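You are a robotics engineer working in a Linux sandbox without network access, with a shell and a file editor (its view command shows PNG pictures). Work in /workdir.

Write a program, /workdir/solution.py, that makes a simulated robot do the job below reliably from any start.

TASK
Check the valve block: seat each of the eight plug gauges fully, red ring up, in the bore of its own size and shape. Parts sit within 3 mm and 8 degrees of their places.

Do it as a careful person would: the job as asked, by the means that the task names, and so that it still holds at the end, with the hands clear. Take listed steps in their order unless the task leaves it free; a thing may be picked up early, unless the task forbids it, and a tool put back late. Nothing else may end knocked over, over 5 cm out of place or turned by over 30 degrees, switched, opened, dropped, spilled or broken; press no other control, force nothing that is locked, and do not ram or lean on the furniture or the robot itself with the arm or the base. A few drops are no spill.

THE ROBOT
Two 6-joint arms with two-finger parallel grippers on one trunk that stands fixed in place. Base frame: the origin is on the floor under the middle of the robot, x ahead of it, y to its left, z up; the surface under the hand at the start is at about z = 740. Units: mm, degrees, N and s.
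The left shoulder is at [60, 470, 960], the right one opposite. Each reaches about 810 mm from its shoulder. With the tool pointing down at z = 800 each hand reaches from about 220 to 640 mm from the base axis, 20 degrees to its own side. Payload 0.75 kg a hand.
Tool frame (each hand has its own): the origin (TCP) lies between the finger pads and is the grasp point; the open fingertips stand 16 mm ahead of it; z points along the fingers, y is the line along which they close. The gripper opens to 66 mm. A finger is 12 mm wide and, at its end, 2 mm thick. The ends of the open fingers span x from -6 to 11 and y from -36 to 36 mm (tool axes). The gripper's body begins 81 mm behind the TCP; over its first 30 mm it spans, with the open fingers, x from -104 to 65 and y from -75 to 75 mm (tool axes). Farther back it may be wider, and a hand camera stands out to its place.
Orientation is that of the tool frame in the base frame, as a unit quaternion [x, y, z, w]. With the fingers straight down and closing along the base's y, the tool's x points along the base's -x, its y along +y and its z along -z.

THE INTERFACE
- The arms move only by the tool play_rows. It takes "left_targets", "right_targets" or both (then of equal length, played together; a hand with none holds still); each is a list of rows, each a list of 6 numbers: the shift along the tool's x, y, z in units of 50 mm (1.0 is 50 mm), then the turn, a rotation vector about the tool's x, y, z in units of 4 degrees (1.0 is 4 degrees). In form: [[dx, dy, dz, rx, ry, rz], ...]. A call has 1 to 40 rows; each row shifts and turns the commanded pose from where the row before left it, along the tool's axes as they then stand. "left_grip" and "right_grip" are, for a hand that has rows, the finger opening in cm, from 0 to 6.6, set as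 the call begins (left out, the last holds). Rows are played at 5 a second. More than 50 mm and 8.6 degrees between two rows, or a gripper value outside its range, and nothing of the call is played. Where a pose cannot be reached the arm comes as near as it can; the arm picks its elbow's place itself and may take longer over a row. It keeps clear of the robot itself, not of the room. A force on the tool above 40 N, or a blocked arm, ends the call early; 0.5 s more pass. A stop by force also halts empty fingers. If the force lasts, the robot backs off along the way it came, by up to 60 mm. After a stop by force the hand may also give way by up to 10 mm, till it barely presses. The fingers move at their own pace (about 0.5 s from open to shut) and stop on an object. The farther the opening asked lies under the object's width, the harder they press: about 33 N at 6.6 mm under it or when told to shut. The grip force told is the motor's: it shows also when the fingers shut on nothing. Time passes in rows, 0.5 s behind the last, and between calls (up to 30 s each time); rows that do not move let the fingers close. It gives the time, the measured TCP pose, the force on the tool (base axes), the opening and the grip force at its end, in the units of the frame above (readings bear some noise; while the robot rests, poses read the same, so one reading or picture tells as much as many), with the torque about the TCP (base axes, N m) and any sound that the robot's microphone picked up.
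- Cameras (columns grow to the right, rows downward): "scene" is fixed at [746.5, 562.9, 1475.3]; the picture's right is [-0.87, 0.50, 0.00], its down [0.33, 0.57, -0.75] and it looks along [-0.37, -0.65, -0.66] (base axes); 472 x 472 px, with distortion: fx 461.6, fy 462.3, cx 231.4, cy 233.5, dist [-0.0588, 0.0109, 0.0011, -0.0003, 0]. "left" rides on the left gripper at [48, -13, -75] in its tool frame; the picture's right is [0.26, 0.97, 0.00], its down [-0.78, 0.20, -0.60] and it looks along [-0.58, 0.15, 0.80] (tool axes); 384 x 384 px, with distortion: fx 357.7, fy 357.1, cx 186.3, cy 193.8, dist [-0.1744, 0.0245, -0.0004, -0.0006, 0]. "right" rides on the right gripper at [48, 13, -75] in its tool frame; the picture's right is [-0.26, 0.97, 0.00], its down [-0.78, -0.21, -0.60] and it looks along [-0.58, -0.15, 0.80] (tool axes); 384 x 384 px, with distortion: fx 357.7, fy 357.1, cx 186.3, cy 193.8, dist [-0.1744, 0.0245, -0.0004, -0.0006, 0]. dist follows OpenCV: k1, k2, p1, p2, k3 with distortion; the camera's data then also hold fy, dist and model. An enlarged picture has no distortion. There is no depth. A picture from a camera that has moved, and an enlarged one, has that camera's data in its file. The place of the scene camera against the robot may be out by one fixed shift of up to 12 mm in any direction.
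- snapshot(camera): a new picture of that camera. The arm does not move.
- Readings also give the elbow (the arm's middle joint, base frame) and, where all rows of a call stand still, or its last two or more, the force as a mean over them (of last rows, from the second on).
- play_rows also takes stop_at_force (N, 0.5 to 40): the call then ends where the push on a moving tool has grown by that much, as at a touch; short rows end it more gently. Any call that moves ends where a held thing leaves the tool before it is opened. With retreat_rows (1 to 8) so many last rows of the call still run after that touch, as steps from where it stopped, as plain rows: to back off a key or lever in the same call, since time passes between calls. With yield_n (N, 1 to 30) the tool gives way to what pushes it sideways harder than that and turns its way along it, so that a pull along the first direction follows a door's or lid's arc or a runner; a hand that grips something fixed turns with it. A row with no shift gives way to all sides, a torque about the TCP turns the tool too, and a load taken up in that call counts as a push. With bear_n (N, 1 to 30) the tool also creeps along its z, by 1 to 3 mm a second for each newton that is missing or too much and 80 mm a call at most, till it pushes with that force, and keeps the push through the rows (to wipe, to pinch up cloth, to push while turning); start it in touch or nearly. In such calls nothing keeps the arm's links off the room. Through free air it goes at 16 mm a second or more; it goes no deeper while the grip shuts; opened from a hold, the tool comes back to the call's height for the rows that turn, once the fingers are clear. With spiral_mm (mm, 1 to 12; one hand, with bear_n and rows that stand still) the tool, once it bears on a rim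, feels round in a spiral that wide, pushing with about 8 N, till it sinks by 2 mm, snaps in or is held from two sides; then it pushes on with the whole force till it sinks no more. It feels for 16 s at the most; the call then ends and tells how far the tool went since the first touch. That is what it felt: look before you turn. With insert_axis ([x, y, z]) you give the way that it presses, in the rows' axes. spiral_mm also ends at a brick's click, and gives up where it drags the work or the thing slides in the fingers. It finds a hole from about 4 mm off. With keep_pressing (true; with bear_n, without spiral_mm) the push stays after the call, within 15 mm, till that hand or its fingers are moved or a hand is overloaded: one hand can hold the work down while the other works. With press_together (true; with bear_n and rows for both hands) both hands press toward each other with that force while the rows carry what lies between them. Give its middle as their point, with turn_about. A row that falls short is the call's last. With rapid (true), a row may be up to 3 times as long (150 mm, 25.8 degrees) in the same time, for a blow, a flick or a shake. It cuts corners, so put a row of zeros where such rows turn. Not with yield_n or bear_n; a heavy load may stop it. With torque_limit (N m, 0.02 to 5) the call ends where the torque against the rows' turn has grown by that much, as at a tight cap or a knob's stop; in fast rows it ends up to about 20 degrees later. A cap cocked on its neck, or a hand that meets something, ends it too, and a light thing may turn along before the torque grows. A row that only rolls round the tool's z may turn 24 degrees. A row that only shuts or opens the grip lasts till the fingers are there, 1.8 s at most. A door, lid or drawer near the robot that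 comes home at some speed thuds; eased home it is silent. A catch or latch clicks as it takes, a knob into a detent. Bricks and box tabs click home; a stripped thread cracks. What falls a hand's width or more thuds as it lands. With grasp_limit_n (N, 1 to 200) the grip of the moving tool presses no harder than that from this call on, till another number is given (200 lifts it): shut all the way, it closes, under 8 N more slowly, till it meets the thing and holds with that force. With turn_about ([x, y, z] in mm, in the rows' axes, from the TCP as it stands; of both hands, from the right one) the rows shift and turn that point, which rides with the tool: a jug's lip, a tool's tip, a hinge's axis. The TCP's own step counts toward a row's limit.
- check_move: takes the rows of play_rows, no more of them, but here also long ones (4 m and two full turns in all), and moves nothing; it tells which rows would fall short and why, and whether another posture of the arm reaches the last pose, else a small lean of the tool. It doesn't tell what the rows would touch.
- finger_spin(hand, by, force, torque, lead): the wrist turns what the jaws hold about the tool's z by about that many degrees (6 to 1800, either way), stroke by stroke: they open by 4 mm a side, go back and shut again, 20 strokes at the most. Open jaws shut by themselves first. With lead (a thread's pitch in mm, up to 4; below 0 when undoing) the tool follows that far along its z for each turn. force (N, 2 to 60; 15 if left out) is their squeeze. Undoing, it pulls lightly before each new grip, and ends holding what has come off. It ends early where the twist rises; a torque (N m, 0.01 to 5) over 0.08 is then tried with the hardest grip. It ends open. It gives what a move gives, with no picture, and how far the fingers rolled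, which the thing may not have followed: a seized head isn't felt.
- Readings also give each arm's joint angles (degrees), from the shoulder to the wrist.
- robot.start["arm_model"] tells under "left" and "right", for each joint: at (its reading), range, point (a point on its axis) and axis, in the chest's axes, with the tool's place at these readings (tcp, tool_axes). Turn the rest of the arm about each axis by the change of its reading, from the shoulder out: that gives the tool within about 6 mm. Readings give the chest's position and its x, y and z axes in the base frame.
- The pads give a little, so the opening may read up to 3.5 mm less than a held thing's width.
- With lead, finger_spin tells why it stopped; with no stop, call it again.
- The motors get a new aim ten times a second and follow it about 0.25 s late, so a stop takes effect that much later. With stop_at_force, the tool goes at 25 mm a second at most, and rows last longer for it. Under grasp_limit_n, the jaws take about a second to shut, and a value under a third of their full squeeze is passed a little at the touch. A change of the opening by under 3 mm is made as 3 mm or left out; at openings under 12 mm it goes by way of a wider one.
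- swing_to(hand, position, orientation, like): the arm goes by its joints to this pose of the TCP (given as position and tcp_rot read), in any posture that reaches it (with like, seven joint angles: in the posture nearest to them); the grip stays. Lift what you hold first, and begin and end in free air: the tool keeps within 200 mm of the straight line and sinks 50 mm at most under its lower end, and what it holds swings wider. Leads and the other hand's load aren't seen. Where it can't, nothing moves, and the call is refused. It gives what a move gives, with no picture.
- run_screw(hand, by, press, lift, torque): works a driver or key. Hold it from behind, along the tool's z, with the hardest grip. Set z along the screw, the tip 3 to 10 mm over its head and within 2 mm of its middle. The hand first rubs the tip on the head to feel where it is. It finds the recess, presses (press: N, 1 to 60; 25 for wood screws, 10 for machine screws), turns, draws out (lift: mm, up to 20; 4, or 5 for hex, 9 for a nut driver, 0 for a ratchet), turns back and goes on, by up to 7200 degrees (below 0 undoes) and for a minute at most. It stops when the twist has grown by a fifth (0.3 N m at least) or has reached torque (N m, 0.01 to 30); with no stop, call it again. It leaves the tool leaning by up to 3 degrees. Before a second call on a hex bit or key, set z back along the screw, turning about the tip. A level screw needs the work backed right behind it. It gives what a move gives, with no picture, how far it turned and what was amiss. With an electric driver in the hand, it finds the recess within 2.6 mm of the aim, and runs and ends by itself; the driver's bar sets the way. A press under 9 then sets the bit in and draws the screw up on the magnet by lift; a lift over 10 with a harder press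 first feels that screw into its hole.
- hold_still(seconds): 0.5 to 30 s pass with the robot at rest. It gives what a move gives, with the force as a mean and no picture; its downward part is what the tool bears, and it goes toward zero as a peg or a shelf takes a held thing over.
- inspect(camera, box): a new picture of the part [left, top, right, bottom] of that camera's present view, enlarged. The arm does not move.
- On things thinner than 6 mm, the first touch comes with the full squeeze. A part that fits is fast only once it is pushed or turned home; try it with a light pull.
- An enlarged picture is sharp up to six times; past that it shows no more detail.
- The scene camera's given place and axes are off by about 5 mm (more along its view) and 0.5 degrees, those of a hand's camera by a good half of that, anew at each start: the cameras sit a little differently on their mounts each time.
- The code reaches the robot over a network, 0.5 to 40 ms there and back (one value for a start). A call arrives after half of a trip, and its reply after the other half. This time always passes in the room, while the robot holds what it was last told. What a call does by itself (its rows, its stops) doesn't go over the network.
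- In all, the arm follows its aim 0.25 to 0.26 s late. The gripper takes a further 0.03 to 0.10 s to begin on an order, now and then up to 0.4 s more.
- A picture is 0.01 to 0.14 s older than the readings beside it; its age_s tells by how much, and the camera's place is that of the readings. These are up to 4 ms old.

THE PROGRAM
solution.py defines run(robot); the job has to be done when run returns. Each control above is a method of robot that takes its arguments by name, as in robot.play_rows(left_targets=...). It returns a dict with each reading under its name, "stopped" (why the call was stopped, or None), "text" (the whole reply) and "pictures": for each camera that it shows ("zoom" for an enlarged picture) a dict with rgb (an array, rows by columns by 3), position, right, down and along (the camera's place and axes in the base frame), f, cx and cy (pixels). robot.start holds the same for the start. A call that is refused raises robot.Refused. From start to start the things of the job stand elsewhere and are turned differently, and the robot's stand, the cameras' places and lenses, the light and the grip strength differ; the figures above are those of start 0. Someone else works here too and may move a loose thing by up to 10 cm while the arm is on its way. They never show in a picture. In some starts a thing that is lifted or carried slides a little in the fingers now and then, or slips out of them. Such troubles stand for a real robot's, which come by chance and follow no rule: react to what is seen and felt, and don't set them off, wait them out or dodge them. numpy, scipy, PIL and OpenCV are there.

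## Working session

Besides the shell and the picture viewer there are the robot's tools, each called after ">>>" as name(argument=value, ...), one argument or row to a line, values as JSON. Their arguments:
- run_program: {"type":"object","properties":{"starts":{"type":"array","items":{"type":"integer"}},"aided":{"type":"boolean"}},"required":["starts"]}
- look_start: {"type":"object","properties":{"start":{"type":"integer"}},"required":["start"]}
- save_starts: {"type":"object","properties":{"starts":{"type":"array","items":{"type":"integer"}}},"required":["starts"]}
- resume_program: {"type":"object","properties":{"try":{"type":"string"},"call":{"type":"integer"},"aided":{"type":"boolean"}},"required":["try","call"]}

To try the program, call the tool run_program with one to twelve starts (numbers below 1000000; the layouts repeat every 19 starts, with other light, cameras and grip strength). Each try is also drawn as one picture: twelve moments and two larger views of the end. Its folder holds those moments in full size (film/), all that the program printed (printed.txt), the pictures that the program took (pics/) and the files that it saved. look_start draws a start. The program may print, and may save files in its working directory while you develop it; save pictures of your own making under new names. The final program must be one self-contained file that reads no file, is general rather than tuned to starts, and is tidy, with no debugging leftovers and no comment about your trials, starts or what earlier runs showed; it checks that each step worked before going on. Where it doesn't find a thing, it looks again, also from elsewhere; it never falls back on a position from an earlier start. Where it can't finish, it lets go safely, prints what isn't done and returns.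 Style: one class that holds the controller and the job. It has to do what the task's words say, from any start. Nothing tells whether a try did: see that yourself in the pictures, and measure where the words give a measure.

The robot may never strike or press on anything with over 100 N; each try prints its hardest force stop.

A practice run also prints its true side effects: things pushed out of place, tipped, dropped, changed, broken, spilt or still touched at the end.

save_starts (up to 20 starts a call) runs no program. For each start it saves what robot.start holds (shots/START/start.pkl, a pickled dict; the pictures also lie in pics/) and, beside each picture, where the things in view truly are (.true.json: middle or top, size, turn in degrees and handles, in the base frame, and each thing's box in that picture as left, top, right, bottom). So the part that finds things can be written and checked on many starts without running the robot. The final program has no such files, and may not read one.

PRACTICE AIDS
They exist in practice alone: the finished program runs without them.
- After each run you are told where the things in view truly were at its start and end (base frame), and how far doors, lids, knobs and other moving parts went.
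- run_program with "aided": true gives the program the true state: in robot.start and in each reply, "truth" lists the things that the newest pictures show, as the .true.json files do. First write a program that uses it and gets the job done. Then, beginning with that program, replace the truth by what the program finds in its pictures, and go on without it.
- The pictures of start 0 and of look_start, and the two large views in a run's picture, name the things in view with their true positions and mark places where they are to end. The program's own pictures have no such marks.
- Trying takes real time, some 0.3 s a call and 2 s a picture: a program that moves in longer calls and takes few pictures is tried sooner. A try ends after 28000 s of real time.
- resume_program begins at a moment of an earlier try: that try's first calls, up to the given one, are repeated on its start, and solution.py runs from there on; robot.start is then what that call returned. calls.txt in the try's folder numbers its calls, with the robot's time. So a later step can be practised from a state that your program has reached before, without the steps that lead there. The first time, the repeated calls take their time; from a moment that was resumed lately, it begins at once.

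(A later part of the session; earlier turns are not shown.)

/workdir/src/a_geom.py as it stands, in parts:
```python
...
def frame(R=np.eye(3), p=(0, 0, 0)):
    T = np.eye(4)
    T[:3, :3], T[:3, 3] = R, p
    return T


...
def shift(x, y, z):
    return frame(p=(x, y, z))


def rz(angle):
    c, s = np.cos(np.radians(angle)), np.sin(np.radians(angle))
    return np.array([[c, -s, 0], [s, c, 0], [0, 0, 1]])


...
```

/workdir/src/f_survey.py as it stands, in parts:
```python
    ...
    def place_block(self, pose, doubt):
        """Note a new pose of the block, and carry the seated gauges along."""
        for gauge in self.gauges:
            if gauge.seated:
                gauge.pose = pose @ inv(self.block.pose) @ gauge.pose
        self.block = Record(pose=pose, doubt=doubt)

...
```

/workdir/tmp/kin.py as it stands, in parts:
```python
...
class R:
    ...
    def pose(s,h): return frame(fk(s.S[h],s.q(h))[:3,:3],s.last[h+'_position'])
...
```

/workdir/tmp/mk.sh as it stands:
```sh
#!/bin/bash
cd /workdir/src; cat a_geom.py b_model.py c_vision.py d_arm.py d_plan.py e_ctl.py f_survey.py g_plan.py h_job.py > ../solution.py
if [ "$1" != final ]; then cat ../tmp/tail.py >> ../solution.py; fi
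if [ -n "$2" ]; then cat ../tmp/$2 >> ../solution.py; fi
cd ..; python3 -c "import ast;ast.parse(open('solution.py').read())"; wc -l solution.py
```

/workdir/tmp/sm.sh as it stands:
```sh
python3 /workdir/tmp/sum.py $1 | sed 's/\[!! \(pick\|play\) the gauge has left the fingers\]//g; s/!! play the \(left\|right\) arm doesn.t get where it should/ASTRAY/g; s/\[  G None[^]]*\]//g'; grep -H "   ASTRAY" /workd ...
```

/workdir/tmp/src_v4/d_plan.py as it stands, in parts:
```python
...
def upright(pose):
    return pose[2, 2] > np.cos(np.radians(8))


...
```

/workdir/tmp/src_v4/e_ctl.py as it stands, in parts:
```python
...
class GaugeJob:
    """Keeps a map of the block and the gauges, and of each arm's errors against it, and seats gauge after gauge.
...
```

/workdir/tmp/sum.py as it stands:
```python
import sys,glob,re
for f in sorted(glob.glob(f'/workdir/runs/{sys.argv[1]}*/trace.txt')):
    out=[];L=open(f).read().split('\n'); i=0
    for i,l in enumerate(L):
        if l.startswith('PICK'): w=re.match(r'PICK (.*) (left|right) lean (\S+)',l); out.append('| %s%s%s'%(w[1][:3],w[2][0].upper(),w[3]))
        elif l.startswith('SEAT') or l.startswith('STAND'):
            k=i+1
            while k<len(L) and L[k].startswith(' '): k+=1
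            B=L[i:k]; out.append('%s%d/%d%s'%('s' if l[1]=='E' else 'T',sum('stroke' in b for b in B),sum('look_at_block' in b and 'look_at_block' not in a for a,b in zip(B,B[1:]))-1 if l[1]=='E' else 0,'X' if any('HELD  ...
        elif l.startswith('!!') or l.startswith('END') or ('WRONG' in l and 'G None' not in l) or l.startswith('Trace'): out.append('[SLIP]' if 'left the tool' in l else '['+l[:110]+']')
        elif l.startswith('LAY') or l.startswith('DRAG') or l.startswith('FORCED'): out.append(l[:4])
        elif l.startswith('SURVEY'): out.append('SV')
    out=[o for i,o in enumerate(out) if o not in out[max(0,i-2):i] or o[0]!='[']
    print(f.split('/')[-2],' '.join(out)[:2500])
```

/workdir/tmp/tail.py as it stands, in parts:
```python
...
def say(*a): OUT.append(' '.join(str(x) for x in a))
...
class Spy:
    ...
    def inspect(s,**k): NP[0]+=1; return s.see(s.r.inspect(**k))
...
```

>>> run_program(
  starts=[40,54,55,56,57,58],
  aided=true,
)

```text
start 40: the program ran to its end; ended at 695 s after 677 calls; force stops 0; side effects: plug gauge flat on the floor; picture: runs/040_start40/film.png
truly, at the start (base frame, mm): square plug gauge middle [359.0, 18.0, 781.0], turned 136.0 degrees; small round plug gauge middle [433.0, 222.0, 781.0], turned -54.0 degrees; triangle plug gauge middle [314.0, 104.0, 781.0], turned 8.0 degrees; large round plug gauge middle [347.0, -78.0, 781.0], turned 60.0 degrees; medium round plug gauge middle [599.0, -217.0, 781.0], turned -86.0 degrees; flat plug gauge middle [292.0, 11.0, 781.0], turned 73.0 degrees; hexagon plug gauge middle [598.0, -57.0, 781.0], turned 22.0 degrees; half round plug gauge middle [558.0, 13.0, 781.0], turned -43.0 degrees; gauge holder middle [458.0, -167.0, 748.0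], turned -90.0 degrees; gauge holder middle [458.0, 143.0, 748.0], turned -90.0 degrees; valve block middle [448.0, -12.0, 753.0], turned -90.0 degrees; brown mailer right inner wall middle [390.0, 370.0, 741.0], turned to 0.0 degrees (shut 90.0, open 0.0); brown mailer right wall top middle [390.0, 397.0, 741.0], turned to 0.0 degrees (shut 90.0, open 0.0); gauge block case middle [553.0, 328.0, 752.0], turned -4.0 degrees; brown mailer right outer wall middle [390.0, 425.0, 741.0], turned to -0.0 degrees (shut 90.0, open 0.0); brown mailer right front ear middle [314.0, 430.0, 741.0], turned to -0.0 degrees (shut 90.0, open 0.0)
truly, at the end (base frame, mm): square plug gauge middle [471.0, -81.0, 789.0], turned 120.0 degrees; small round plug gauge middle [425.0, -35.0, 789.0], turned 66.0 degrees; triangle plug gauge middle [471.0, 57.0, 789.0], turned 70.0 degrees; large round plug gauge middle [425.0, 57.0, 789.0], turned 72.0 degrees; medium round plug gauge middle [471.0, -35.0, 789.0], turned -62.0 degrees; hexagon plug gauge middle [425.0, -81.0, 789.0], turned 50.0 degrees; half round plug gauge middle [471.0, 11.0, 789.0], turned 55.0 degrees; brown mailer front wall middle [313.0, 539.0, 741.0], turned to 0.0 degrees (shut 90.0, open 0.0); brown mailer middle [390.0, 539.0, 741.0], turned -90.0 degrees; brown mailer left front ear middle [315.0, 646.0, 741.0], turned to -0.0 degrees (shut 90.0, open 0.0); brown mailer right front ear middle [314.0, 431.0, 741.0], turned to -0.0 degrees (shut 90.0, open 0.0); brown mailer left outer wall middle [390.0, 652.0, 741.0], turned to 0.0 degrees (shut 90.0, open 0.0); brown mailer right outer wall middle [390.0, 426.0, 742.0], turned to 0.0 degrees (shut 90.0, open 0.0); brown mailer back wall middle [467.0,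 538.0, 741.0], turned to -0.0 degrees (shut 90.0, open 0.0); brown mailer right wall top middle [390.0, 398.0, 742.0], turned to -0.0 degrees (shut 90.0, open 0.0); brown mailer right inner wall middle [390.0, 370.0, 742.0], turned to -0.0 degrees (shut 90.0, open 0.0)
truly, parts that move: brown mailer right inner wall turns from 90 (shut) to 0 (open) degrees: 0 at the start, 0 to 0 on the way, -0 at the end; brown mailer right wall top turns from 90 (shut) to 0 (open) degrees: 0 at the start, 0 to 0 on the way, -0 at the end; brown mailer right outer wall turns from 90 (shut) to 0 (open) degrees: -0 at the start, -0 to -0 on the way, 0 at the end; brown mailer right front ear turns from 90 (shut) to 0 (open) degrees: -0 at the start, -0 to -0 on the way, -0 at the end; brown mailer front wall turns from 90 (shut) to 0 (open) degrees: 0 at the start, 0 to 0 on the way, 0 at the end; brown mailer left front ear turns from 90 (shut) to 0 (open) degrees: -0 at the start, -0 to -0 on the way, -0 at the end; brown mailer left outer wall turns from 90 (shut) to 0 (open) degrees: -0 at the start, -0 to -0 on the way, 0 at the end; brown mailer back wall turns from 90 (shut) to 0 (open) degrees: -0 at the start, -0 to -0 on the way, -0 at the end
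Looking again: the left arm was stopped: stopped in row 5 (left hand): the held thing left the tool; the commanded pose is now the measured one
Looking again: the gauge has left the fingers
Looking again: the left arm was stopped: stopped in row 5 (left hand): the held thing left the tool; the commanded pose is now the measured one
Looking again: the gauge has left the fingers
Not seated: flat
END t=695 c=677 pictures 297 cpu 55

start 54: the program ran to its end; ended at 452 s after 514 calls; force stops 0; side effects: none; picture: runs/040_start54/film.png
truly, at the start (base frame, mm): square plug gauge middle [286.0, 273.0, 781.0], turned -125.0 degrees; small round plug gauge middle [533.0, 346.0, 781.0], turned -65.0 degrees; triangle plug gauge middle [598.0, 91.0, 781.0], turned -58.0 degrees; large round plug gauge middle [530.0, 147.0, 781.0], turned 25.0 degrees; medium round plug gauge middle [367.0, -124.0, 781.0], turned 117.0 degrees; flat plug gauge middle [330.0, 53.0, 781.0], turned -134.0 degrees; hexagon plug gauge middle [644.0, 179.0, 781.0], turned -79.0 degrees; half round plug gauge middle [626.0, 31.0, 781.0], turned 62.0 degrees; gauge holder middle [458.0, -67.0, 748.0], turned -90.0 degrees; valve block middle [448.0, 88.0, 753.0], turned -90.0 degrees; gauge holder middle [458.0, 243.0, 748.0], turned -90.0 degrees; brown mailer right inner wall middle [390.0, 470.0, 741.0], turned to 0.0 degrees (shut 90.0, open 0.0); brown mailer right wall top middle [390.0, 497.0, 741.0], turned to 0.0 degrees (shut 90.0, open 0.0); gauge block case middle [553.0, 428.0, 752.0], turned -4.0 degrees; brown mailer right outer wall middle [390.0, 525.0, 741.0], turned to -0.0 degrees (shut 90.0, open 0.0); brown mailer right front ear middle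 [314.0, 530.0, 741.0], turned to -0.0 degrees (shut 90.0, open 0.0)
truly, at the end (base frame, mm): square plug gauge middle [471.0, 19.0, 789.0], turned 120.0 degrees; small round plug gauge middle [425.0, 65.0, 789.0], turned -112.0 degrees; triangle plug gauge middle [471.0, 157.0, 789.0], turned -50.0 degrees; large round plug gauge middle [425.0, 157.0, 789.0], turned 18.0 degrees; medium round plug gauge middle [471.0, 65.0, 789.0], turned 133.0 degrees; flat plug gauge middle [425.0, 111.0, 789.0], turned -35.0 degrees; hexagon plug gauge middle [425.0, 19.0, 789.0], turned -70.0 degrees; half round plug gauge middle [471.0, 111.0, 789.0], turned 55.0 degrees; brown mailer right front ear middle [314.0, 530.0, 741.0], turned to -0.0 degrees (shut 90.0, open 0.0); brown mailer front wall middle [313.0, 638.0, 741.0], turned to 0.0 degrees (shut 90.0, open 0.0); brown mailer right outer wall middle [390.0, 525.0, 741.0], turned to -0.0 degrees (shut 90.0, open 0.0); brown mailer right wall top middle [390.0, 497.0, 741.0], turned to 0.0 degrees (shut 90.0, open 0.0); brown mailer middle [390.0, 638.0, 741.0], turned -90.0 degrees; brown mailer right inner wall middle [390.0, 470.0, 741.0], turned to 0.0 degrees (shut 90.0, open 0.0); brown mailer right back ear middle [466.0, 530.0, 741.0], turned to 0.0 degrees (shut 90.0, open 0.0); brown mailer back wall middle [467.0, 638.0, 741.0], turned to -0.0 degrees (shut 90.0, open 0.0)
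truly, parts that move: brown mailer right inner wall turns from 90 (shut) to 0 (open) degrees: 0 at the start, 0 to 0 on the way, 0 at the end; brown mailer right wall top turns from 90 (shut) to 0 (open) degrees: 0 at the start, 0 to 0 on the way, 0 at the end; brown mailer right outer wall turns from 90 (shut) to 0 (open) degrees: -0 at the start, -0 to -0 on the way, -0 at the end; brown mailer right front ear turns from 90 (shut) to 0 (open) degrees: -0 at the start, -0 to -0 on the way, -0 at the end; brown mailer front wall turns from 90 (shut) to 0 (open) degrees: 0 at the start, 0 to 0 on the way, 0 at the end; brown mailer right back ear turns from 90 (shut) to 0 (open) degrees: 0 at the start, 0 to 0 on the way, 0 at the end; brown mailer back wall turns from 90 (shut) to 0 (open) degrees: -0 at the start, -0 to -0 on the way, -0 at the end; brown mailer right lid wing turns from 90 (shut) to 0 (open) degrees: 0 at the start, 0 to 0 on the way, 0 at the end
All eight gauges are seated.
END t=451 c=514 pictures 222 cpu 47

start 55: the program ran to its end; ended at 445 s after 485 calls; force stops 0; side effects: none; picture: runs/040_start55/film.png
truly, at the start (base frame, mm): square plug gauge middle [389.0, -207.0, 781.0], turned -71.0 degrees; small round plug gauge middle [694.0, -130.0, 781.0], turned -159.0 degrees; triangle plug gauge middle [666.0, -181.0, 781.0], turned 152.0 degrees; large round plug gauge middle [368.0, -81.0, 781.0], turned 76.0 degrees; medium round plug gauge middle [368.0, -133.0, 781.0], turned -89.0 degrees; flat plug gauge middle [610.0, -184.0, 781.0], turned 146.0 degrees; hexagon plug gauge middle [415.0, -44.0, 781.0], turned -14.0 degrees; half round plug gauge middle [611.0, -123.0, 781.0], turned -178.0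 degrees; gauge holder middle [508.0, 43.0, 748.0], turned -90.0 degrees; valve block middle [498.0, -112.0, 753.0], turned -90.0 degrees; brown mailer right inner wall middle [440.0, 270.0, 741.0], turned to 0.0 degrees (shut 90.0, open 0.0); gauge holder middle [508.0, -267.0, 748.0], turned -90.0 degrees; brown mailer right wall top middle [440.0, 297.0, 741.0], turned to 0.0 degrees (shut 90.0, open 0.0); brown mailer right front ear middle [364.0, 330.0, 741.0], turned to -0.0 degrees (shut 90.0, open 0.0); brown mailer right outer wall middle [440.0, 325.0, 741.0], turned to -0.0 degrees (shut 90.0, open 0.0); gauge block case middle [603.0, 228.0, 752.0], turned -4.0 degrees
truly, at the end (base frame, mm): square plug gauge middle [521.0, -181.0, 789.0], turned -60.0 degrees; small round plug gauge middle [475.0, -135.0, 789.0], turned -143.0 degrees; triangle plug gauge middle [521.0, -43.0, 789.0], turned -170.0 degrees; large round plug gauge middle [475.0, -43.0, 789.0], turned 77.0 degrees; medium round plug gauge middle [521.0, -135.0, 789.0], turned -101.0 degrees; flat plug gauge middle [475.0, -89.0, 789.0], turned 145.0 degrees; hexagon plug gauge middle [475.0, -181.0, 789.0], turned -10.0 degrees; half round plug gauge middle [521.0, -89.0, 789.0], turned 55.0 degrees; brown mailer right front ear middle [364.0, 330.0, 741.0], turned to -0.0 degrees (shut 90.0, open 0.0); brown mailer back wall middle [517.0, 438.0, 741.0], turned to -0.0 degrees (shut 90.0, open 0.0); brown mailer right outer wall middle [440.0, 325.0, 741.0], turned to -0.0 degrees (shut 90.0, open 0.0); brown mailer right wall top middle [440.0, 297.0, 741.0], turned to 0.0 degrees (shut 90.0, open 0.0); brown mailer lid middle [592.0, 438.0, 741.0], turned to -0.0 degrees (shut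 90.0, open 0.0); brown mailer right inner wall middle [440.0, 270.0, 741.0], turned to 0.0 degrees (shut 90.0, open 0.0); brown mailer right lid wing middle [594.0, 343.0, 741.0], turned to 0.0 degrees (shut 90.0, open 0.0)
truly, parts that move: brown mailer right inner wall turns from 90 (shut) to 0 (open) degrees: 0 at the start, 0 to 0 on the way, 0 at the end; brown mailer right wall top turns from 90 (shut) to 0 (open) degrees: 0 at the start, 0 to 0 on the way, 0 at the end; brown mailer right front ear turns from 90 (shut) to 0 (open) degrees: -0 at the start, -0 to -0 on the way, -0 at the end; brown mailer right outer wall turns from 90 (shut) to 0 (open) degrees: -0 at the start, -0 to -0 on the way, -0 at the end; brown mailer back wall turns from 90 (shut) to 0 (open) degrees: -0 at the start, -0 to -0 on the way, -0 at the end; brown mailer lid turns from 90 (shut) to 0 (open) degrees: -0 at the start, -0 to -0 on the way, -0 at the end; brown mailer right lid wing turns from 90 (shut) to 0 (open) degrees: 0 at the start, 0 to 0 on the way, 0 at the end
All eight gauges are seated.
END t=444 c=485 pictures 202 cpu 50

start 56: the program ran to its end; ended at 521 s after 508 calls; force stops 0; side effects: none; picture: runs/040_start56/film.png
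truly, at the start (base frame, mm): square plug gauge middle [472.0, 194.0, 781.0], turned -57.0 degrees; small round plug gauge middle [640.0, 25.0, 781.0], turned 45.0 degrees; triangle plug gauge middle [509.0, 1.0, 781.0], turned 177.0 degrees; large round plug gauge middle [574.0, 58.0, 781.0], turned -172.0 degrees; medium round plug gauge middle [265.0, -138.0, 781.0], turned -14.0 degrees; flat plug gauge middle [626.0, -165.0, 781.0], turned 158.0 degrees; hexagon plug gauge middle [508.0, -123.0, 781.0], turned -64.0 degrees; half round plug gauge middle [484.0, -59.0, 781.0], turned 50.0 degrees; gauge holder middle [408.0, 93.0, 748.0], turned -90.0 degrees; valve block middle [398.0, -62.0, 753.0], turned -90.0 degrees; brown mailer right inner wall middle [340.0, 320.0, 741.0], turned to 0.0 degrees (shut 90.0, open 0.0); gauge block case middle [503.0, 278.0, 752.0], turned -4.0 degrees; gauge holder middle [408.0, -217.0, 748.0], turned -90.0 degrees; brown mailer right wall top middle [340.0, 347.0, 741.0], turned to 0.0 degrees (shut 90.0, open 0.0); brown mailer right outer wall middle [340.0, 375.0, 741.0], turned to -0.0 degrees (shut 90.0, open 0.0); brown mailer right front ear middle [264.0, 380.0, 741.0], turned to -0.0 degrees (shut 90.0, open 0.0)
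truly, at the end (base frame, mm): square plug gauge middle [421.0, -131.0, 789.0], turned 30.0 degrees; small round plug gauge middle [375.0, -85.0, 789.0], turned -55.0 degrees; triangle plug gauge middle [421.0, 7.0, 789.0], turned -170.0 degrees; large round plug gauge middle [375.0, 7.0, 789.0], turned 168.0 degrees; medium round plug gauge middle [421.0, -85.0, 789.0], turned -13.0 degrees; flat plug gauge middle [375.0, -39.0, 789.0], turned 145.0 degrees; hexagon plug gauge middle [375.0, -131.0, 789.0], turned -70.0 degrees; half round plug gauge middle [421.0, -39.0, 789.0], turned 55.0 degrees; brown mailer left front ear middle [264.0, 596.0, 741.0], turned to -0.0 degrees (shut 90.0, open 0.0); brown mailer front wall middle [263.0, 488.0, 741.0], turned to 0.0 degrees (shut 90.0, open 0.0); brown mailer left outer wall middle [340.0, 601.0, 741.0], turned to -0.0 degrees (shut 90.0, open 0.0); brown mailer middle [340.0, 488.0, 741.0], turned -90.0 degrees; brown mailer left wall top middle [340.0, 629.0, 741.0], turned to 0.0 degrees (shut 90.0, open 0.0); brown mailer left inner wall middle [340.0, 656.0, 741.0], turned to 0.0 degrees (shut 90.0, open 0.0); brown mailer left back ear middle [416.0, 596.0, 741.0], turned to 0.0 degrees (shut 90.0, open 0.0); brown mailer back wall middle [417.0, 488.0, 741.0], turned to -0.0 degrees (shut 90.0, open 0.0)
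truly, parts that move: brown mailer right inner wall turns from 90 (shut) to 0 (open) degrees: 0 at the start, 0 to 0 on the way, 0 at the end; brown mailer right wall top turns from 90 (shut) to 0 (open) degrees: 0 at the start, 0 to 0 on the way, 0 at the end; brown mailer right outer wall turns from 90 (shut) to 0 (open) degrees: -0 at the start, -0 to -0 on the way, -0 at the end; brown mailer right front ear turns from 90 (shut) to 0 (open) degrees: -0 at the start, -0 to -0 on the way, -0 at the end; brown mailer left front ear turns from 90 (shut) to 0 (open) degrees: -0 at the start, -0 to -0 on the way, -0 at the end; brown mailer left outer wall turns from 90 (shut) to 0 (open) degrees: -0 at the start, -0 to -0 on the way, -0 at the end; brown mailer left wall top turns from 90 (shut) to 0 (open) degrees: 0 at the start, 0 to 0 on the way, 0 at the end; brown mailer front wall turns from 90 (shut) to 0 (open) degrees: 0 at the start, 0 to 0 on the way, 0 at the end
All eight gauges are seated.
END t=520 c=508 pictures 211 cpu 68

start 57: the program ran to its end; ended at 536 s after 576 calls; force stops 0; side effects: none; picture: runs/040_start57/film.png
truly, at the start (base frame, mm): square plug gauge middle [481.0, 199.0, 781.0], turned 107.0 degrees; small round plug gauge middle [662.0, -86.0, 781.0], turned -6.0 degrees; triangle plug gauge middle [362.0, -108.0, 781.0], turned -114.0 degrees; large round plug gauge middle [350.0, 11.0, 781.0], turned 89.0 degrees; medium round plug gauge middle [346.0, -159.0, 781.0], turned 128.0 degrees; flat plug gauge middle [398.0, -161.0, 781.0], turned 172.0 degrees; hexagon plug gauge middle [396.0, -34.0, 781.0], turned -2.0 degrees; half round plug gauge middle [713.0, -187.0, 781.0], turned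 -45.0 degrees; gauge holder middle [508.0, -217.0, 748.0], turned -90.0 degrees; valve block middle [498.0, -62.0, 753.0], turned -90.0 degrees; gauge holder middle [508.0, 93.0, 748.0], turned -90.0 degrees; brown mailer right inner wall middle [440.0, 320.0, 741.0], turned to 0.0 degrees (shut 90.0, open 0.0); brown mailer right wall top middle [440.0, 347.0, 741.0], turned to 0.0 degrees (shut 90.0, open 0.0); brown mailer right front ear middle [364.0, 380.0, 741.0], turned to -0.0 degrees (shut 90.0, open 0.0); brown mailer right outer wall middle [440.0, 375.0, 741.0], turned to -0.0 degrees (shut 90.0, open 0.0); gauge block case middle [603.0, 278.0, 752.0], turned -4.0 degrees
truly, at the end (base frame, mm): square plug gauge middle [521.0, -131.0, 789.0], turned 30.0 degrees; small round plug gauge middle [475.0, -85.0, 789.0], turned -14.0 degrees; triangle plug gauge middle [521.0, 7.0, 789.0], turned -170.0 degrees; large round plug gauge middle [475.0, 7.0, 789.0], turned 96.0 degrees; medium round plug gauge middle [521.0, -85.0, 789.0], turned 122.0 degrees; flat plug gauge middle [475.0, -39.0, 789.0], turned -35.0 degrees; hexagon plug gauge middle [475.0, -131.0, 789.0], turned -10.0 degrees; half round plug gauge middle [521.0, -39.0, 789.0], turned 54.0 degrees; brown mailer front wall middle [363.0, 488.0, 741.0], turned to 0.0 degrees (shut 90.0, open 0.0); brown mailer middle [440.0, 488.0, 741.0], turned -90.0 degrees; brown mailer right front ear middle [364.0, 380.0, 741.0], turned to -0.0 degrees (shut 90.0, open 0.0); brown mailer back wall middle [517.0, 488.0, 741.0], turned to -0.0 degrees (shut 90.0, open 0.0); brown mailer right outer wall middle [440.0, 375.0, 741.0], turned to -0.0 degrees (shut 90.0, open 0.0); brown mailer right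 wall top middle [440.0, 347.0, 741.0], turned to 0.0 degrees (shut 90.0, open 0.0); brown mailer right back ear middle [516.0, 380.0, 741.0], turned to 0.0 degrees (shut 90.0, open 0.0); brown mailer right inner wall middle [440.0, 320.0, 741.0], turned to 0.0 degrees (shut 90.0, open 0.0)
truly, parts that move: brown mailer right inner wall turns from 90 (shut) to 0 (open) degrees: 0 at the start, 0 to 0 on the way, 0 at the end; brown mailer right wall top turns from 90 (shut) to 0 (open) degrees: 0 at the start, 0 to 0 on the way, 0 at the end; brown mailer right front ear turns from 90 (shut) to 0 (open) degrees: -0 at the start, -0 to -0 on the way, -0 at the end; brown mailer right outer wall turns from 90 (shut) to 0 (open) degrees: -0 at the start, -0 to -0 on the way, -0 at the end; brown mailer front wall turns from 90 (shut) to 0 (open) degrees: 0 at the start, 0 to 0 on the way, 0 at the end; brown mailer back wall turns from 90 (shut) to 0 (open) degrees: -0 at the start, -0 to -0 on the way, -0 at the end; brown mailer right back ear turns from 90 (shut) to 0 (open) degrees: 0 at the start, 0 to 0 on the way, 0 at the end
All eight gauges are seated.
END t=536 c=576 pictures 224 cpu 56

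start 58: the program ran to its end; ended at 468 s after 507 calls; force stops 0; side effects: none; picture: runs/040_start58/film.png
truly, at the start (base frame, mm): square plug gauge middle [324.0, 149.0, 781.0], turned 176.0 degrees; small round plug gauge middle [363.0, -57.0, 781.0], turned -34.0 degrees; triangle plug gauge middle [522.0, 135.0, 781.0], turned -133.0 degrees; large round plug gauge middle [308.0, -77.0, 781.0], turned 4.0 degrees; medium round plug gauge middle [325.0, -229.0, 781.0], turned -98.0 degrees; flat plug gauge middle [632.0, -200.0, 781.0], turned -19.0 degrees; hexagon plug gauge middle [588.0, -128.0, 781.0], turned -162.0 degrees; half round plug gauge middle [323.0, -134.0, 781.0], turned 18.0 degrees; gauge holder middle [458.0, -267.0, 748.0], turned -90.0 degrees; valve block middle [448.0, -112.0, 753.0], turned -90.0 degrees; gauge holder middle [458.0, 43.0, 748.0], turned -90.0 degrees; brown mailer right inner wall middle [390.0, 270.0, 741.0], turned to 0.0 degrees (shut 90.0, open 0.0); brown mailer right wall top middle [390.0, 297.0, 741.0], turned to 0.0 degrees (shut 90.0, open 0.0); brown mailer right front ear middle [314.0, 331.0, 741.0], turned to -0.0 degrees (shut 90.0, open 0.0); brown mailer right outer wall middle [390.0, 325.0, 741.0], turned to -0.0 degrees (shut 90.0, open 0.0); gauge block case middle [553.0, 228.0, 752.0], turned -4.0 degrees
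truly, at the end (base frame, mm): square plug gauge middle [471.0, -181.0, 789.0], turned 30.0 degrees; small round plug gauge middle [425.0, -135.0, 789.0], turned 73.0 degrees; triangle plug gauge middle [471.0, -43.0, 789.0], turned -170.0 degrees; large round plug gauge middle [425.0, -43.0, 789.0], turned 8.0 degrees; medium round plug gauge middle [471.0, -135.0, 789.0], turned -175.0 degrees; flat plug gauge middle [425.0, -89.0, 789.0], turned -35.0 degrees; hexagon plug gauge middle [425.0, -181.0, 789.0], turned -70.0 degrees; half round plug gauge middle [471.0, -89.0, 789.0], turned 55.0 degrees; brown mailer left front ear middle [314.0, 546.0, 741.0], turned to -0.0 degrees (shut 90.0, open 0.0); brown mailer front wall middle [313.0, 438.0, 741.0], turned to 0.0 degrees (shut 90.0, open 0.0); brown mailer middle [390.0, 438.0, 741.0], turned -90.0 degrees; brown mailer back wall middle [467.0, 438.0, 741.0], turned to -0.0 degrees (shut 90.0, open 0.0); brown mailer right front ear middle [314.0, 331.0, 741.0], turned to -0.0 degrees (shut 90.0, open 0.0); brown mailer right outer wall middle [390.0, 325.0, 741.0], turned to -0.0 degrees (shut 90.0, open 0.0); brown mailer lid middle [542.0, 438.0, 741.0], turned to -0.0 degrees (shut 90.0, open 0.0); brown mailer right wall top middle [390.0, 297.0, 741.0], turned to 0.0 degrees (shut 90.0, open 0.0)
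truly, parts that move: brown mailer right inner wall turns from 90 (shut) to 0 (open) degrees: 0 at the start, 0 to 0 on the way, 0 at the end; brown mailer right wall top turns from 90 (shut) to 0 (open) degrees: 0 at the start, 0 to 0 on the way, 0 at the end; brown mailer right front ear turns from 90 (shut) to 0 (open) degrees: -0 at the start, -0 to -0 on the way, -0 at the end; brown mailer right outer wall turns from 90 (shut) to 0 (open) degrees: -0 at the start, -0 to -0 on the way, -0 at the end; brown mailer left front ear turns from 90 (shut) to 0 (open) degrees: -0 at the start, -0 to -0 on the way, -0 at the end; brown mailer front wall turns from 90 (shut) to 0 (open) degrees: 0 at the start, 0 to 0 on the way, 0 at the end; brown mailer back wall turns from 90 (shut) to 0 (open) degrees: -0 at the start, -0 to -0 on the way, -0 at the end; brown mailer lid turns from 90 (shut) to 0 (open) degrees: -0 at the start, -0 to -0 on the way, -0 at the end
Looking again: the right arm was stopped: stopped in row 6 (right hand): the held thing left the tool; the commanded pose is now the measured one
Looking again: the gauge has left the fingers
All eight gauges are seated.
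END t=468 c=507 pictures 216 cpu 31
```

```bash
cd /workdir/tmp; ./sm.sh 040; grep -n "PICK\|!!\|SURVEY\|  G \|STAND\|LAY" ../runs/040_start40/trace.txt | cut -c1-140 | head -60
```

```text
040_start40 SV | halL37 T2/0 | halL20 [SLIP]  SV | medR20 s2/1 | NonL-60 LAY  SV | NonL65 T2/0 SV | halL20 s2/1 | hexR30 s2/1 | triL15 s2/1 | smaL25 s2/1 | flaL20 [SLIP]  SV | squR20 s11/4 | larL25 s8/2 SV [END t=695 c=677 pictures 297 cpu 55]
040_start54 SV | squL25 s4/1 | medL30 s3/2 | triL25 s3/2 | flaL0 s4/1 | hexL25 s5/3 | larL20 s4/3 | smaL20 s2/1 | halL45 T2/0 | halL5 s3/1 SV [END t=451 c=514 pictures 222 cpu 47]
040_start55 SV | triR30 s3/1 | halR30 T2/0 | halR20 s2/1 | medR15 s2/1 | flaR25 s2/1 | squR10 s2/1 | hexR10 s2/1 | larR20 s2/1 | smaR52 T2/0 | smaR5 s5/1 SV [END t=444 c=485 pictures 202 cpu 50]
040_start56 SV | halR20 s2/1 | flaR25 s3/1 | triL25 s5/1 | medR5 s2/1 | hexR15 s4/2 | larL25 s2/1 | squL10 T2/0 | squR0 s4/1 | smaL52 T2/0 | smaR20 s2/1 SV [END t=520 c=508 pictures 211 cpu 68]
040_start57 SV | halR45 T2/0 | halR25 s6/3 | medR20 s3/1 | triR30 s2/1 | smaR52 T2/0 | smaR20 s2/1 | hexR15 s3/1 | flaR20 s4/1 | larL25 s3/1 | squL10 T2/0 | squR20 s2/1 SV [END t=536 c=576 pictures 224 cpu 56]
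040_start58 SV | triL30 s4/1 | halR20 s3/1 | flaR25 s2/1 | smaR0 s2/1 | medR0 s2/1 | larR20 s5/1 | hexR25 s3/1 | squR30 [SLIP]  SV | NonR65 T2/0 SV | squR0 s2/1 SV [END t=468 c=507 pictures 216 cpu 31]
1:SURVEY t=0 c=0
46:  G small round [431.5 238.2 781. ] tilt 0 margin 0.84 truth ok [1.  0.9 0. ] yaw -0 tilt 0
47:  G triangle [312.  120.2 781. ] tilt 0 margin 0.54 truth ok [0.6 0.9 0. ] yaw -1 tilt 0
48:  G flat [289.6  26.9 781. ] tilt 0 margin 0.34 truth ok [0.1 0.6 0. ] yaw -1 tilt 0
49:  G square [357.   33.9 781. ] tilt 0 margin 0.64 truth ok [0.6 0.6 0. ] yaw -1 tilt 0
50:  G large round [344.5 -62.1 781. ] tilt 0 margin 0.78 truth ok [0.1 0.6 0. ] yaw 0 tilt 0
51:  G medium round [ 596.  -202.9  781. ] tilt 0 margin 0.51 truth ok [-0.4 -1.2  0. ] yaw -0 tilt 0
52:  G hexagon [596.1 -42.4 781. ] tilt 0 margin 0.24 truth ok [ 0.7 -0.7  0. ] yaw 0 tilt 0
53:  G half round [556.1  27.3 781. ] tilt 0 margin 0.70 truth ok [ 0.6 -1.   0. ] yaw -0 tilt 0
65:PICK half round left lean 37 az -1 [556.1  27.3 740. ] t=28 c=36
76:STAND half round [295.4 225.3 740. ] t=53 c=49
88:PICK half round left lean 20 az 131 [296.7 224.2 740. ] t=76 c=70
98:!! play the left arm was stopped: stopped in row 5 (left hand): the held thing left the tool; the commanded pose is now the measured one
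99:!! play the gauge has left the fingers
100:SURVEY t=104 c=84
132:  G None [383.8 336.6 755.3] tilt 91 margin 0.00 truth WRONG half round [3.4 0.3 3.3] yaw 177 tilt 90
133:  G small round [431.5 238.2 781. ] tilt 0 margin 0.83 truth ok [1.  0.9 0. ] yaw 0 tilt 0
134:  G triangle [312.1 120.2 781. ] tilt 0 margin 0.57 truth ok [0.6 0.9 0. ] yaw -0 tilt 0
135:  G flat [289.6  26.9 781. ] tilt 0 margin 0.31 truth ok [0.2 0.5 0. ] yaw -1 tilt 0
136:  G square [356.9  34.  781. ] tilt 0 margin 0.63 truth ok [0.5 0.6 0. ] yaw -0 tilt 0
137:  G large round [344.6 -62.1 781. ] tilt 0 margin 0.75 truth ok [0.2 0.6 0. ] yaw 0 tilt 0
138:  G medium round [ 596.6 -206.5  781. ] tilt 0 margin 0.48 truth ok [ 0.1 -4.8  0. ] yaw 0 tilt 0
139:  G hexagon [595.2 -44.1 781. ] tilt 0 margin 0.30 truth ok [-0.2 -2.4  0. ] yaw -0 tilt 0
140:PICK medium round right lean 20 az -6 [ 596.6 -206.5  740. ] t=119 c=106
174:PICK None left lean -60 az -10 [418.1 314.2 755.7] t=167 c=151
180:LAY None t=195 c=171
181:SURVEY t=211 c=180
210:  G None [510.1 242.6 749.4] tilt 90 margin 0.00 truth WRONG half round [ 0.7  2.3 -2.6] yaw -177 tilt 90
211:  G small round [431.5 238.2 781. ] tilt 0 margin 0.82 truth ok [1.  0.9 0. ] yaw -0 tilt 0
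212:  G triangle [312.  120.2 781. ] tilt 0 margin 0.55 truth ok [0.6 0.9 0. ] yaw -0 tilt 0
213:  G flat [289.4  26.9 781. ] tilt 0 margin 0.30 truth ok [-0.   0.6  0. ] yaw -1 tilt 0
214:  G square [357.   33.9 781. ] tilt 0 margin 0.64 truth ok [0.5 0.6 0. ] yaw -0 tilt 0
215:  G large round [344.5 -62.1 781. ] tilt 0 margin 0.81 truth ok [0.1 0.6 0. ] yaw -0 tilt 0
216:  G hexagon [599.8 -49.6 781. ] tilt 0 margin 0.31 truth ok [ 4.3 -7.9  0. ] yaw -0 tilt 0
217:PICK None left lean 65 az 77 [481.2 213.6 749.7] t=228 c=202
223:STAND None [337.4 261.3 740. ] t=251 c=219
234:SURVEY t=276 c=241
266:  G half round [337.3 262.8 781. ] tilt 0 margin 0.77 truth ok [0.8 1.5 0. ] yaw -0 tilt 0
267:  G small round [431.5 238.2 781. ] tilt 0 margin 0.81 truth ok [1.  0.9 0. ] yaw -0 tilt 0
268:  G triangle [312.  120.2 781. ] tilt 0 margin 0.56 truth ok [0.6 0.9 0. ] yaw -1 tilt 0
269:  G flat [289.5  26.9 781. ] tilt 0 margin 0.35 truth ok [0.1 0.6 0. ] yaw -1 tilt 0
270:  G square [356.9  34.  781. ] tilt 0 margin 0.57 truth ok [0.5 0.7 0. ] yaw -0 tilt 0
271:  G large round [344.6 -62.1 781. ] tilt 0 margin 0.75 truth ok [0.1 0.6 0. ] yaw 0 tilt 0
272:  G hexagon [599.3 -44.2 781. ] tilt 0 margin 0.36 truth ok [ 3.8 -2.5  0. ] yaw 0 tilt 0
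273:PICK half round left lean 20 az 93 [337.3 262.8 740. ] t=291 c=262
299:PICK hexagon right lean 30 az -6 [599.3 -44.2 740. ] t=334 c=302
333:PICK triangle left lean 15 az -48 [312.  120.2 740. ] t=379 c=343
359:PICK small round left lean 25 az -143 [431.5 238.2 740. ] t=426 c=388
385:PICK flat left lean 20 az -75 [289.5  26.9 740. ] t=470 c=429
395:!! play the left arm was stopped: stopped in row 5 (left hand): the held thing left the tool; the commanded pose is now the measured one
396:!! play the gauge has left the fingers
397:SURVEY t=490 c=442
413:  G square [357.   33.9 781. ] tilt 0 margin 0.63 truth ok [0.5 0.6 0. ] yaw -0 tilt 0
414:  G large round [344.5 -62.1 781. ] tilt 0 margin 0.81 truth ok [0.  0.6 0. ] yaw -0 tilt 0
415:PICK square right lean 20 az -9 [357.   33.9 740. ] t=521 c=469
475:PICK large round left lean 25 az -3 [344.5 -62.1 740. ] t=597 c=573
513:SURVEY t=665 c=651
```

```bash
cd /workdir/runs; sed -n 436,446p 040_start40/calls.txt; sed -n 393,398p 040_start40/trace.txt | cut -c1-150; for r in 037_start39 037_start43 035_start31 035_start26 035_start10 035_start19 035_start6 040_start58; do echo $r; grep -A2 "left the tool" $r/trace.txt | grep "SURVEY" ; done
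```

```text
436 480.1 s inspect
437 482.1 s play_rows
438 482.1 s inspect
439 484.1 s play_rows
440 486.1 s play_rows
441 487.8 s play_rows
442 489.6 s play_rows
443 497.1 s play_rows
444 497.1 s inspect
445 497.1 s inspect
446 497.2 s inspect
    #282 look_at_gauge flat n239 s0.90 c0.86 [ 0.  0.  0.  0. -0.  0.]
    play 439 5 push   gap 22.4
!! play the left arm was stopped: stopped in row 5 (left hand): the held thing left the tool; the commanded pose is now the measured one
!! play the gauge has left the fingers
SURVEY t=490 c=442
    #283 find_block block n588 s0.54 c0.52 [-0.2  0.1 -0.6  0.4  0.1 -0. ]
037_start39
SURVEY t=181 c=213
SURVEY t=464 c=516
037_start43
SURVEY t=140 c=131
SURVEY t=401 c=388
SURVEY t=596 c=563
SURVEY t=795 c=738
035_start31
SURVEY t=443 c=507
SURVEY t=563 c=633
SURVEY t=646 c=710
035_start26
035_start10
SURVEY t=434 c=449
035_start19
035_start6
040_start58
SURVEY t=361 c=377
```

```bash
cd /workdir; cat > solution.py <<'E'
def run(robot):
    t0=robot.start['t']; last=None
    print(t0,robot.start.get('text','')[:200].replace('\n',' '))
    for i in range(40):
        r=robot.inspect(camera='scene',box=[0,0,472,472]) if i<40 else None
        T=[(t['name'][:3],[round(x) for x in t['centre']],t['tilt'],t['yaw']) for t in r.get('truth',[]) if 'plug' in t['name'] and (t['tilt']>3 or abs(t['centre'][2]-785)>6)]
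        if T!=last: print('%.2f'%(r['t']-t0),T)
        last=T
        import time; time.sleep(0.1)
E
```

```text
(no output)
```

>>> resume_program(
  try="040_start40",
  call=441,
  aided=true,
)

```text
start 40: the program crashed; ended at 488 s after 1 calls; force stops 0; side effects: plug gauge flat on the floor; picture: runs/041_start40/film.png
truly, at the start (base frame, mm): square plug gauge middle [359.0, 18.0, 781.0], turned 136.0 degrees; small round plug gauge middle [433.0, 222.0, 781.0], turned -54.0 degrees; triangle plug gauge middle [314.0, 104.0, 781.0], turned 8.0 degrees; large round plug gauge middle [347.0, -78.0, 781.0], turned 60.0 degrees; medium round plug gauge middle [599.0, -217.0, 781.0], turned -86.0 degrees; flat plug gauge middle [292.0, 11.0, 781.0], turned 73.0 degrees; hexagon plug gauge middle [598.0, -57.0, 781.0], turned 22.0 degrees; half round plug gauge middle [558.0, 13.0, 781.0], turned -43.0 degrees; gauge holder middle [458.0, -167.0, 748.0], turned -90.0 degrees; gauge holder middle [458.0, 143.0, 748.0], turned -90.0 degrees; valve block middle [448.0, -12.0, 753.0], turned -90.0 degrees; brown mailer right inner wall middle [390.0, 370.0, 741.0], turned to 0.0 degrees (shut 90.0, open 0.0); brown mailer right wall top middle [390.0, 397.0, 741.0], turned to 0.0 degrees (shut 90.0, open 0.0); gauge block case middle [553.0, 328.0, 752.0], turned -4.0 degrees; brown mailer right outer wall middle [390.0, 425.0, 741.0], turned to -0.0 degrees (shut 90.0, open 0.0); brown mailer right front ear middle [314.0, 430.0, 741.0], turned to -0.0 degrees (shut 90.0, open 0.0)
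truly, at the end (base frame, mm): square plug gauge middle [359.0, 18.0, 781.0], turned 136.0 degrees; small round plug gauge middle [425.0, -35.0, 789.0], turned 66.0 degrees; triangle plug gauge middle [471.0, 57.0, 789.0], turned 70.0 degrees; large round plug gauge middle [347.0, -78.0, 781.0], turned 60.0 degrees; medium round plug gauge middle [471.0, -35.0, 789.0], turned -62.0 degrees; hexagon plug gauge middle [425.0, -81.0, 789.0], turned 50.0 degrees; half round plug gauge middle [471.0, 11.0, 789.0], turned 55.0 degrees; valve block middle [448.0, -12.0, 753.0], turned -90.0 degrees; gauge holder middle [458.0, 143.0, 748.0], turned -90.0 degrees; gauge holder middle [458.0, -167.0, 748.0], turned -90.0 degrees; brown mailer right inner wall middle [390.0, 370.0, 742.0], turned to -0.0 degrees (shut 90.0, open 0.0); brown mailer right wall top middle [390.0, 398.0, 742.0], turned to -0.0 degrees (shut 90.0, open 0.0); gauge block case middle [553.0, 328.0, 752.0], turned -4.0 degrees; brown mailer right front ear middle [314.0, 431.0, 741.0], turned to -0.0 degrees (shut 90.0, open 0.0); brown mailer right outer wall middle [390.0, 426.0, 742.0], turned to 0.0 degrees (shut 90.0, open 0.0)
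truly, parts that move: brown mailer right inner wall turns from 90 (shut) to 0 (open) degrees: 0 at the start, 0 to 0 on the way, -0 at the end; brown mailer right wall top turns from 90 (shut) to 0 (open) degrees: 0 at the start, 0 to 0 on the way, -0 at the end; brown mailer right outer wall turns from 90 (shut) to 0 (open) degrees: -0 at the start, -0 to -0 on the way, 0 at the end; brown mailer right front ear turns from 90 (shut) to 0 (open) degrees: -0 at the start, -0 to -0 on the way, -0 at the end; brown mailer front wall turns from 90 (shut) to 0 (open) degrees: 0 at the start, 0 to 0 on the way, 0 at the end; brown mailer left front ear turns from 90 (shut) to 0 (open) degrees: -0 at the start, -0 to -0 on the way, -0 at the end; brown mailer left outer wall turns from 90 (shut) to 0 (open) degrees: -0 at the start, -0 to -0 on the way, 0 at the end; brown mailer back wall turns from 90 (shut) to 0 (open) degrees: -0 at the start, -0 to -0 on the way, -0 at the end
487.8 t: 487.8 left_position: [287.5, 9.0, 865.7] left_tcp_rot: [0.924, 0.346, -0.145, 0.069] left_force: [-0.4, 1.4, -2.6] left_mean force: [-0.51, 0.56, -2.39] left_wrist_torque: [-0.14, -0.01, 0.01] left
Traceback (most recent call last):
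  File "solution.py", line 7, in run
    if T!=last: print('%.2f'%(r['t']-t0),T)
                              ~^^^^^
KeyError: 't'
```

```bash
cd /workdir; cat > solution.py <<'E'
import time
def run(robot):
    last=None
    print(robot.start.get('text','')[-420:].replace('\n',' '))
    for i in range(25):
        r=robot.inspect(camera='scene',box=[0,0,472,472])
        T=[(t['name'][:3],[round(x) for x in t['centre']],t['tilt'],t['yaw']) for t in r.get('truth',[]) if 'plug' in t['name'] and (t['tilt']>3 or abs(t['centre'][2]-785)>6)]
        if T!=last: print(i,T)
        last=T
        time.sleep(0.1)
E
sed -n 209,214p runs/037_start39/calls.txt; sed -n 512,517p runs/037_start39/calls.txt; grep -B3 -A1 "left the tool" runs/037_start43/trace.txt | grep "play\|PICK" | cut -c1-100;  grep  "G None" runs/037_start43/trace.txt | cut -c1-100 | head -30
```

```text
209 174.1 s hold_still
210 175.8 s play_rows
211 177.8 s play_rows
212 179.6 s play_rows
213 181.3 s play_rows
214 185.5 s play_rows
512 455.0 s inspect
513 457.0 s play_rows
514 460.0 s play_rows
515 461.7 s play_rows
516 463.5 s play_rows
517 467.8 s play_rows
    play 128 5 push   gap 22.1
!! play the right arm was stopped: stopped in row 5 (right hand): the held thing left the tool; the 
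!! play the gauge has left the fingers
    play 385 5 push   gap 22.4
!! play the right arm was stopped: stopped in row 5 (right hand): the held thing left the tool; the 
!! play the gauge has left the fingers
    play 560 5 push   gap 22.1
!! play the right arm was stopped: stopped in row 5 (right hand): the held thing left the tool; the 
!! play the gauge has left the fingers
    play 735 5 push   gap 22.7
!! play the left arm was stopped: stopped in row 8 (left hand): the held thing left the tool; the co
!! play the gauge has left the fingers
  G None [ 534.6 -169.1  675.3] tilt 87 margin 0.00 truth WRONG half round [-18.4  38.8 -76.7] yaw 1
  G None [ 552.9 -209.2  751.7] tilt 90 margin 0.00 truth WRONG half round [-0.  -1.3 -0.3] yaw 176 
  G None [553.3 -52.5 753.4] tilt 90 margin 0.00 truth WRONG flat [ 2.3 -2.6  1.4] yaw 3 tilt 90
  G None [559.9 -72.3 748.6] tilt 90 margin 0.00 truth WRONG flat [ 0.9  0.6 -3.4] yaw 86 tilt 90
  G None [559.9 -72.4 748.7] tilt 90 margin 0.00 truth WRONG flat [ 0.9  0.5 -3.3] yaw 86 tilt 90
  G None [314.1 -94.3 751.9] tilt 90 margin 0.00 truth WRONG medium round [ 1.1  1.5 -0.1] yaw 0 til
  G None [559.9 -72.5 748.9] tilt 90 margin 0.00 truth WRONG flat [ 1.   0.4 -3.1] yaw 86 tilt 90
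  G None [560.  -72.5 748.9] tilt 90 margin 0.00 truth WRONG flat [ 1.   0.4 -3.1] yaw 86 tilt 90
  G None [560.  -72.5 748.9] tilt 90 margin 0.00 truth WRONG flat [ 1.   0.4 -3.1] yaw 86 tilt 90
  G None [559.8 -71.9 748.1] tilt 90 margin 0.00 truth WRONG flat [ 0.8  0.9 -3.9] yaw 86 tilt 90
  G None [679.1  44.9 755.7] tilt 89 margin 0.00 truth WRONG large round [ 3.1 -7.2  3.7] yaw -0 til
  G None [559.9 -72.4 748.8] tilt 90 margin 0.00 truth WRONG flat [ 0.9  0.5 -3.2] yaw 85 tilt 90
  G None [687.6  40.9 755.5] tilt 89 margin 0.00 truth WRONG large round [ 3.6 -7.2  4.5] yaw -0 til
  G None [559.9 -72.5 748.9] tilt 90 margin 0.00 truth WRONG flat [ 1.   0.4 -3.1] yaw 86 tilt 90
  G None [690.9  41.  753.3] tilt 88 margin 0.00 truth WRONG large round [ 2.9 -6.2  2.3] yaw 0 tilt
  G None [554.8 -63.1 747.7] tilt 91 margin 0.00 truth WRONG flat [ 0.9  1.8 -3.3] yaw -87 tilt 90
  G None [690.9  40.7 753.6] tilt 88 margin 0.00 truth WRONG large round [ 2.9 -6.4  2.6] yaw -0 til
  G None [554.7 -62.8 747.3] tilt 91 margin 0.00 truth WRONG flat [ 0.7  2.1 -3.7] yaw 86 tilt 90
  G None [696.4  37.7 754. ] tilt 88 margin 0.00 truth WRONG large round [ 3.4 -6.4  3. ] yaw 0 tilt
  G None [549.6 -54.4 747.4] tilt 90 margin 0.00 truth WRONG flat [ 0.7  1.5 -3.6] yaw -87 tilt 90
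  G None [696.4  37.8 753.9] tilt 88 margin 0.00 truth WRONG large round [ 3.4 -6.3  2.9] yaw 0 tilt
  G None [549.6 -54.4 747.4] tilt 90 margin 0.00 truth WRONG flat [ 0.7  1.5 -3.6] yaw -86 tilt 90
  G None [705.9  32.4 755. ] tilt 89 margin 0.00 truth WRONG large round [ 2.9 -6.7  3. ] yaw -0 til
  G None [546.1 -47.8 748.9] tilt 90 margin 0.00 truth WRONG flat [ 1.1  0.1 -2.1] yaw 86 tilt 90
  G None [705.8  33.  754.3] tilt 88 margin 0.00 truth WRONG large round [ 2.9 -6.1  2.3] yaw 0 tilt
  G None [705.8  33.1 754.2] tilt 88 margin 0.00 truth WRONG large round [ 2.9 -6.1  2.2] yaw 0 tilt
  G None [705.9  33.1 754.1] tilt 88 margin 0.00 truth WRONG large round [ 2.9 -6.   2.1] yaw -0 til
```

>>> resume_program(
  try="040_start40",
  call=441,
  aided=true,
)

```text
start 40: the program ran to its end; ended at 491 s after 25 calls; force stops 0; side effects: plug gauge flat on the floor; picture: runs/042_start40/film.png
truly, at the start (base frame, mm): square plug gauge middle [359.0, 18.0, 781.0], turned 136.0 degrees; small round plug gauge middle [433.0, 222.0, 781.0], turned -54.0 degrees; triangle plug gauge middle [314.0, 104.0, 781.0], turned 8.0 degrees; large round plug gauge middle [347.0, -78.0, 781.0], turned 60.0 degrees; medium round plug gauge middle [599.0, -217.0, 781.0], turned -86.0 degrees; flat plug gauge middle [292.0, 11.0, 781.0], turned 73.0 degrees; hexagon plug gauge middle [598.0, -57.0, 781.0], turned 22.0 degrees; half round plug gauge middle [558.0, 13.0, 781.0], turned -43.0 degrees; gauge holder middle [458.0, -167.0, 748.0], turned -90.0 degrees; gauge holder middle [458.0, 143.0, 748.0], turned -90.0 degrees; valve block middle [448.0, -12.0, 753.0], turned -90.0 degrees; brown mailer right inner wall middle [390.0, 370.0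, 741.0], turned to 0.0 degrees (shut 90.0, open 0.0); brown mailer right wall top middle [390.0, 397.0, 741.0], turned to 0.0 degrees (shut 90.0, open 0.0); gauge block case middle [553.0, 328.0, 752.0], turned -4.0 degrees; brown mailer right outer wall middle [390.0, 425.0, 741.0], turned to -0.0 degrees (shut 90.0, open 0.0); brown mailer right front ear middle [314.0, 430.0, 741.0], turned to -0.0 degrees (shut 90.0, open 0.0)
truly, at the end (base frame, mm): square plug gauge middle [359.0, 18.0, 781.0], turned 136.0 degrees; small round plug gauge middle [425.0, -35.0, 789.0], turned 66.0 degrees; triangle plug gauge middle [471.0, 57.0, 789.0], turned 70.0 degrees; large round plug gauge middle [347.0, -78.0, 781.0], turned 60.0 degrees; medium round plug gauge middle [471.0, -35.0, 789.0], turned -62.0 degrees; hexagon plug gauge middle [425.0, -81.0, 789.0], turned 50.0 degrees; half round plug gauge middle [471.0, 11.0, 789.0], turned 55.0 degrees; valve block middle [448.0, -12.0, 753.0], turned -90.0 degrees; gauge holder middle [458.0, 143.0, 748.0], turned -90.0 degrees; gauge holder middle [458.0, -167.0, 748.0], turned -90.0 degrees; brown mailer right inner wall middle [390.0, 370.0, 742.0], turned to -0.0 degrees (shut 90.0, open 0.0); brown mailer right wall top middle [390.0, 398.0, 742.0], turned to -0.0 degrees (shut 90.0, open 0.0); gauge block case middle [553.0, 328.0, 752.0], turned -4.0 degrees; brown mailer right front ear middle [314.0, 431.0, 741.0], turned to -0.0 degrees (shut 90.0, open 0.0); brown mailer right outer wall middle [390.0, 426.0, 742.0], turned to 0.0 degrees (shut 90.0, open 0.0)
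truly, parts that move: brown mailer right inner wall turns from 90 (shut) to 0 (open) degrees: 0 at the start, 0 to 0 on the way, -0 at the end; brown mailer right wall top turns from 90 (shut) to 0 (open) degrees: 0 at the start, 0 to 0 on the way, -0 at the end; brown mailer right outer wall turns from 90 (shut) to 0 (open) degrees: -0 at the start, -0 to -0 on the way, 0 at the end; brown mailer right front ear turns from 90 (shut) to 0 (open) degrees: -0 at the start, -0 to -0 on the way, -0 at the end
016] right_force: [0.0, 0.0, 0.2] right_mean force: [0.36, -0.3, 0.05] right_wrist_torque: [0.02, -0.04, 0.02] right_finger_gap: 31.2 right_gripper_force: 0.2 right_joint angles: [-27.7, -15.0, 0.0, 115.5, 6.8, 79.6, -6.6] right_elbow: [42.0, -460.9, 1264.9] left joints allow a turn about the tool's z of: [80.0, -260.0] chest position: [-0.1, 0.2, 960.0] chest axes: [[1.0, 0.0, 0.0], [0.0, 1.0, 0.0], [0.0, 0.0, 1.0]]
0 []
```

```bash
cd /workdir/tmp; cat > move.py <<'E'

# ---- map offsets standing in for things being moved
RNG=[None]; MOVES=[0]
def rng(s):
    if RNG[0] is None: RNG[0]=np.random.default_rng(int(abs(s.robot.start['left_position'][0]*1000+s.robot.start['right_position'][1]*10)))
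    return RNG[0]
def off(r,lo=12,hi=100): return rz(r.uniform(0,360))[0]*r.uniform(lo,hi)
_approach=GaugeJob.approach
def approach(s,arm,g,hand,gap):
    r=rng(s)
    if upright(g.pose) and r.random()<.3 and MOVES[0]<4:
        MOVES[0]+=1; d=off(r,8,60); a=r.uniform(-40,40); g.pose=shift(*d)@g.pose@frame(rz(a)); hand=frame(rz(-a))@hand; say('FORCED gauge move',d,a)
    return _approach(s,arm,g,hand,gap)
GaugeJob.approach=approach
_seat=GaugeJob.seat
def seat(s,arm,turn):
    r=rng(s)
    if r.random()<.25 and MOVES[0]<4:
        MOVES[0]+=1; d=off(r,6,80); a=r.uniform(-20,20); s.place_block(shift(*d)@s.block.pose@frame(rz(a)),s.block.doubt); say('FORCED block move',d,a)
    return _seat(s,arm,turn)
GaugeJob.seat=seat
E
./mk.sh dev move.py
```

```text
1649 solution.py
```

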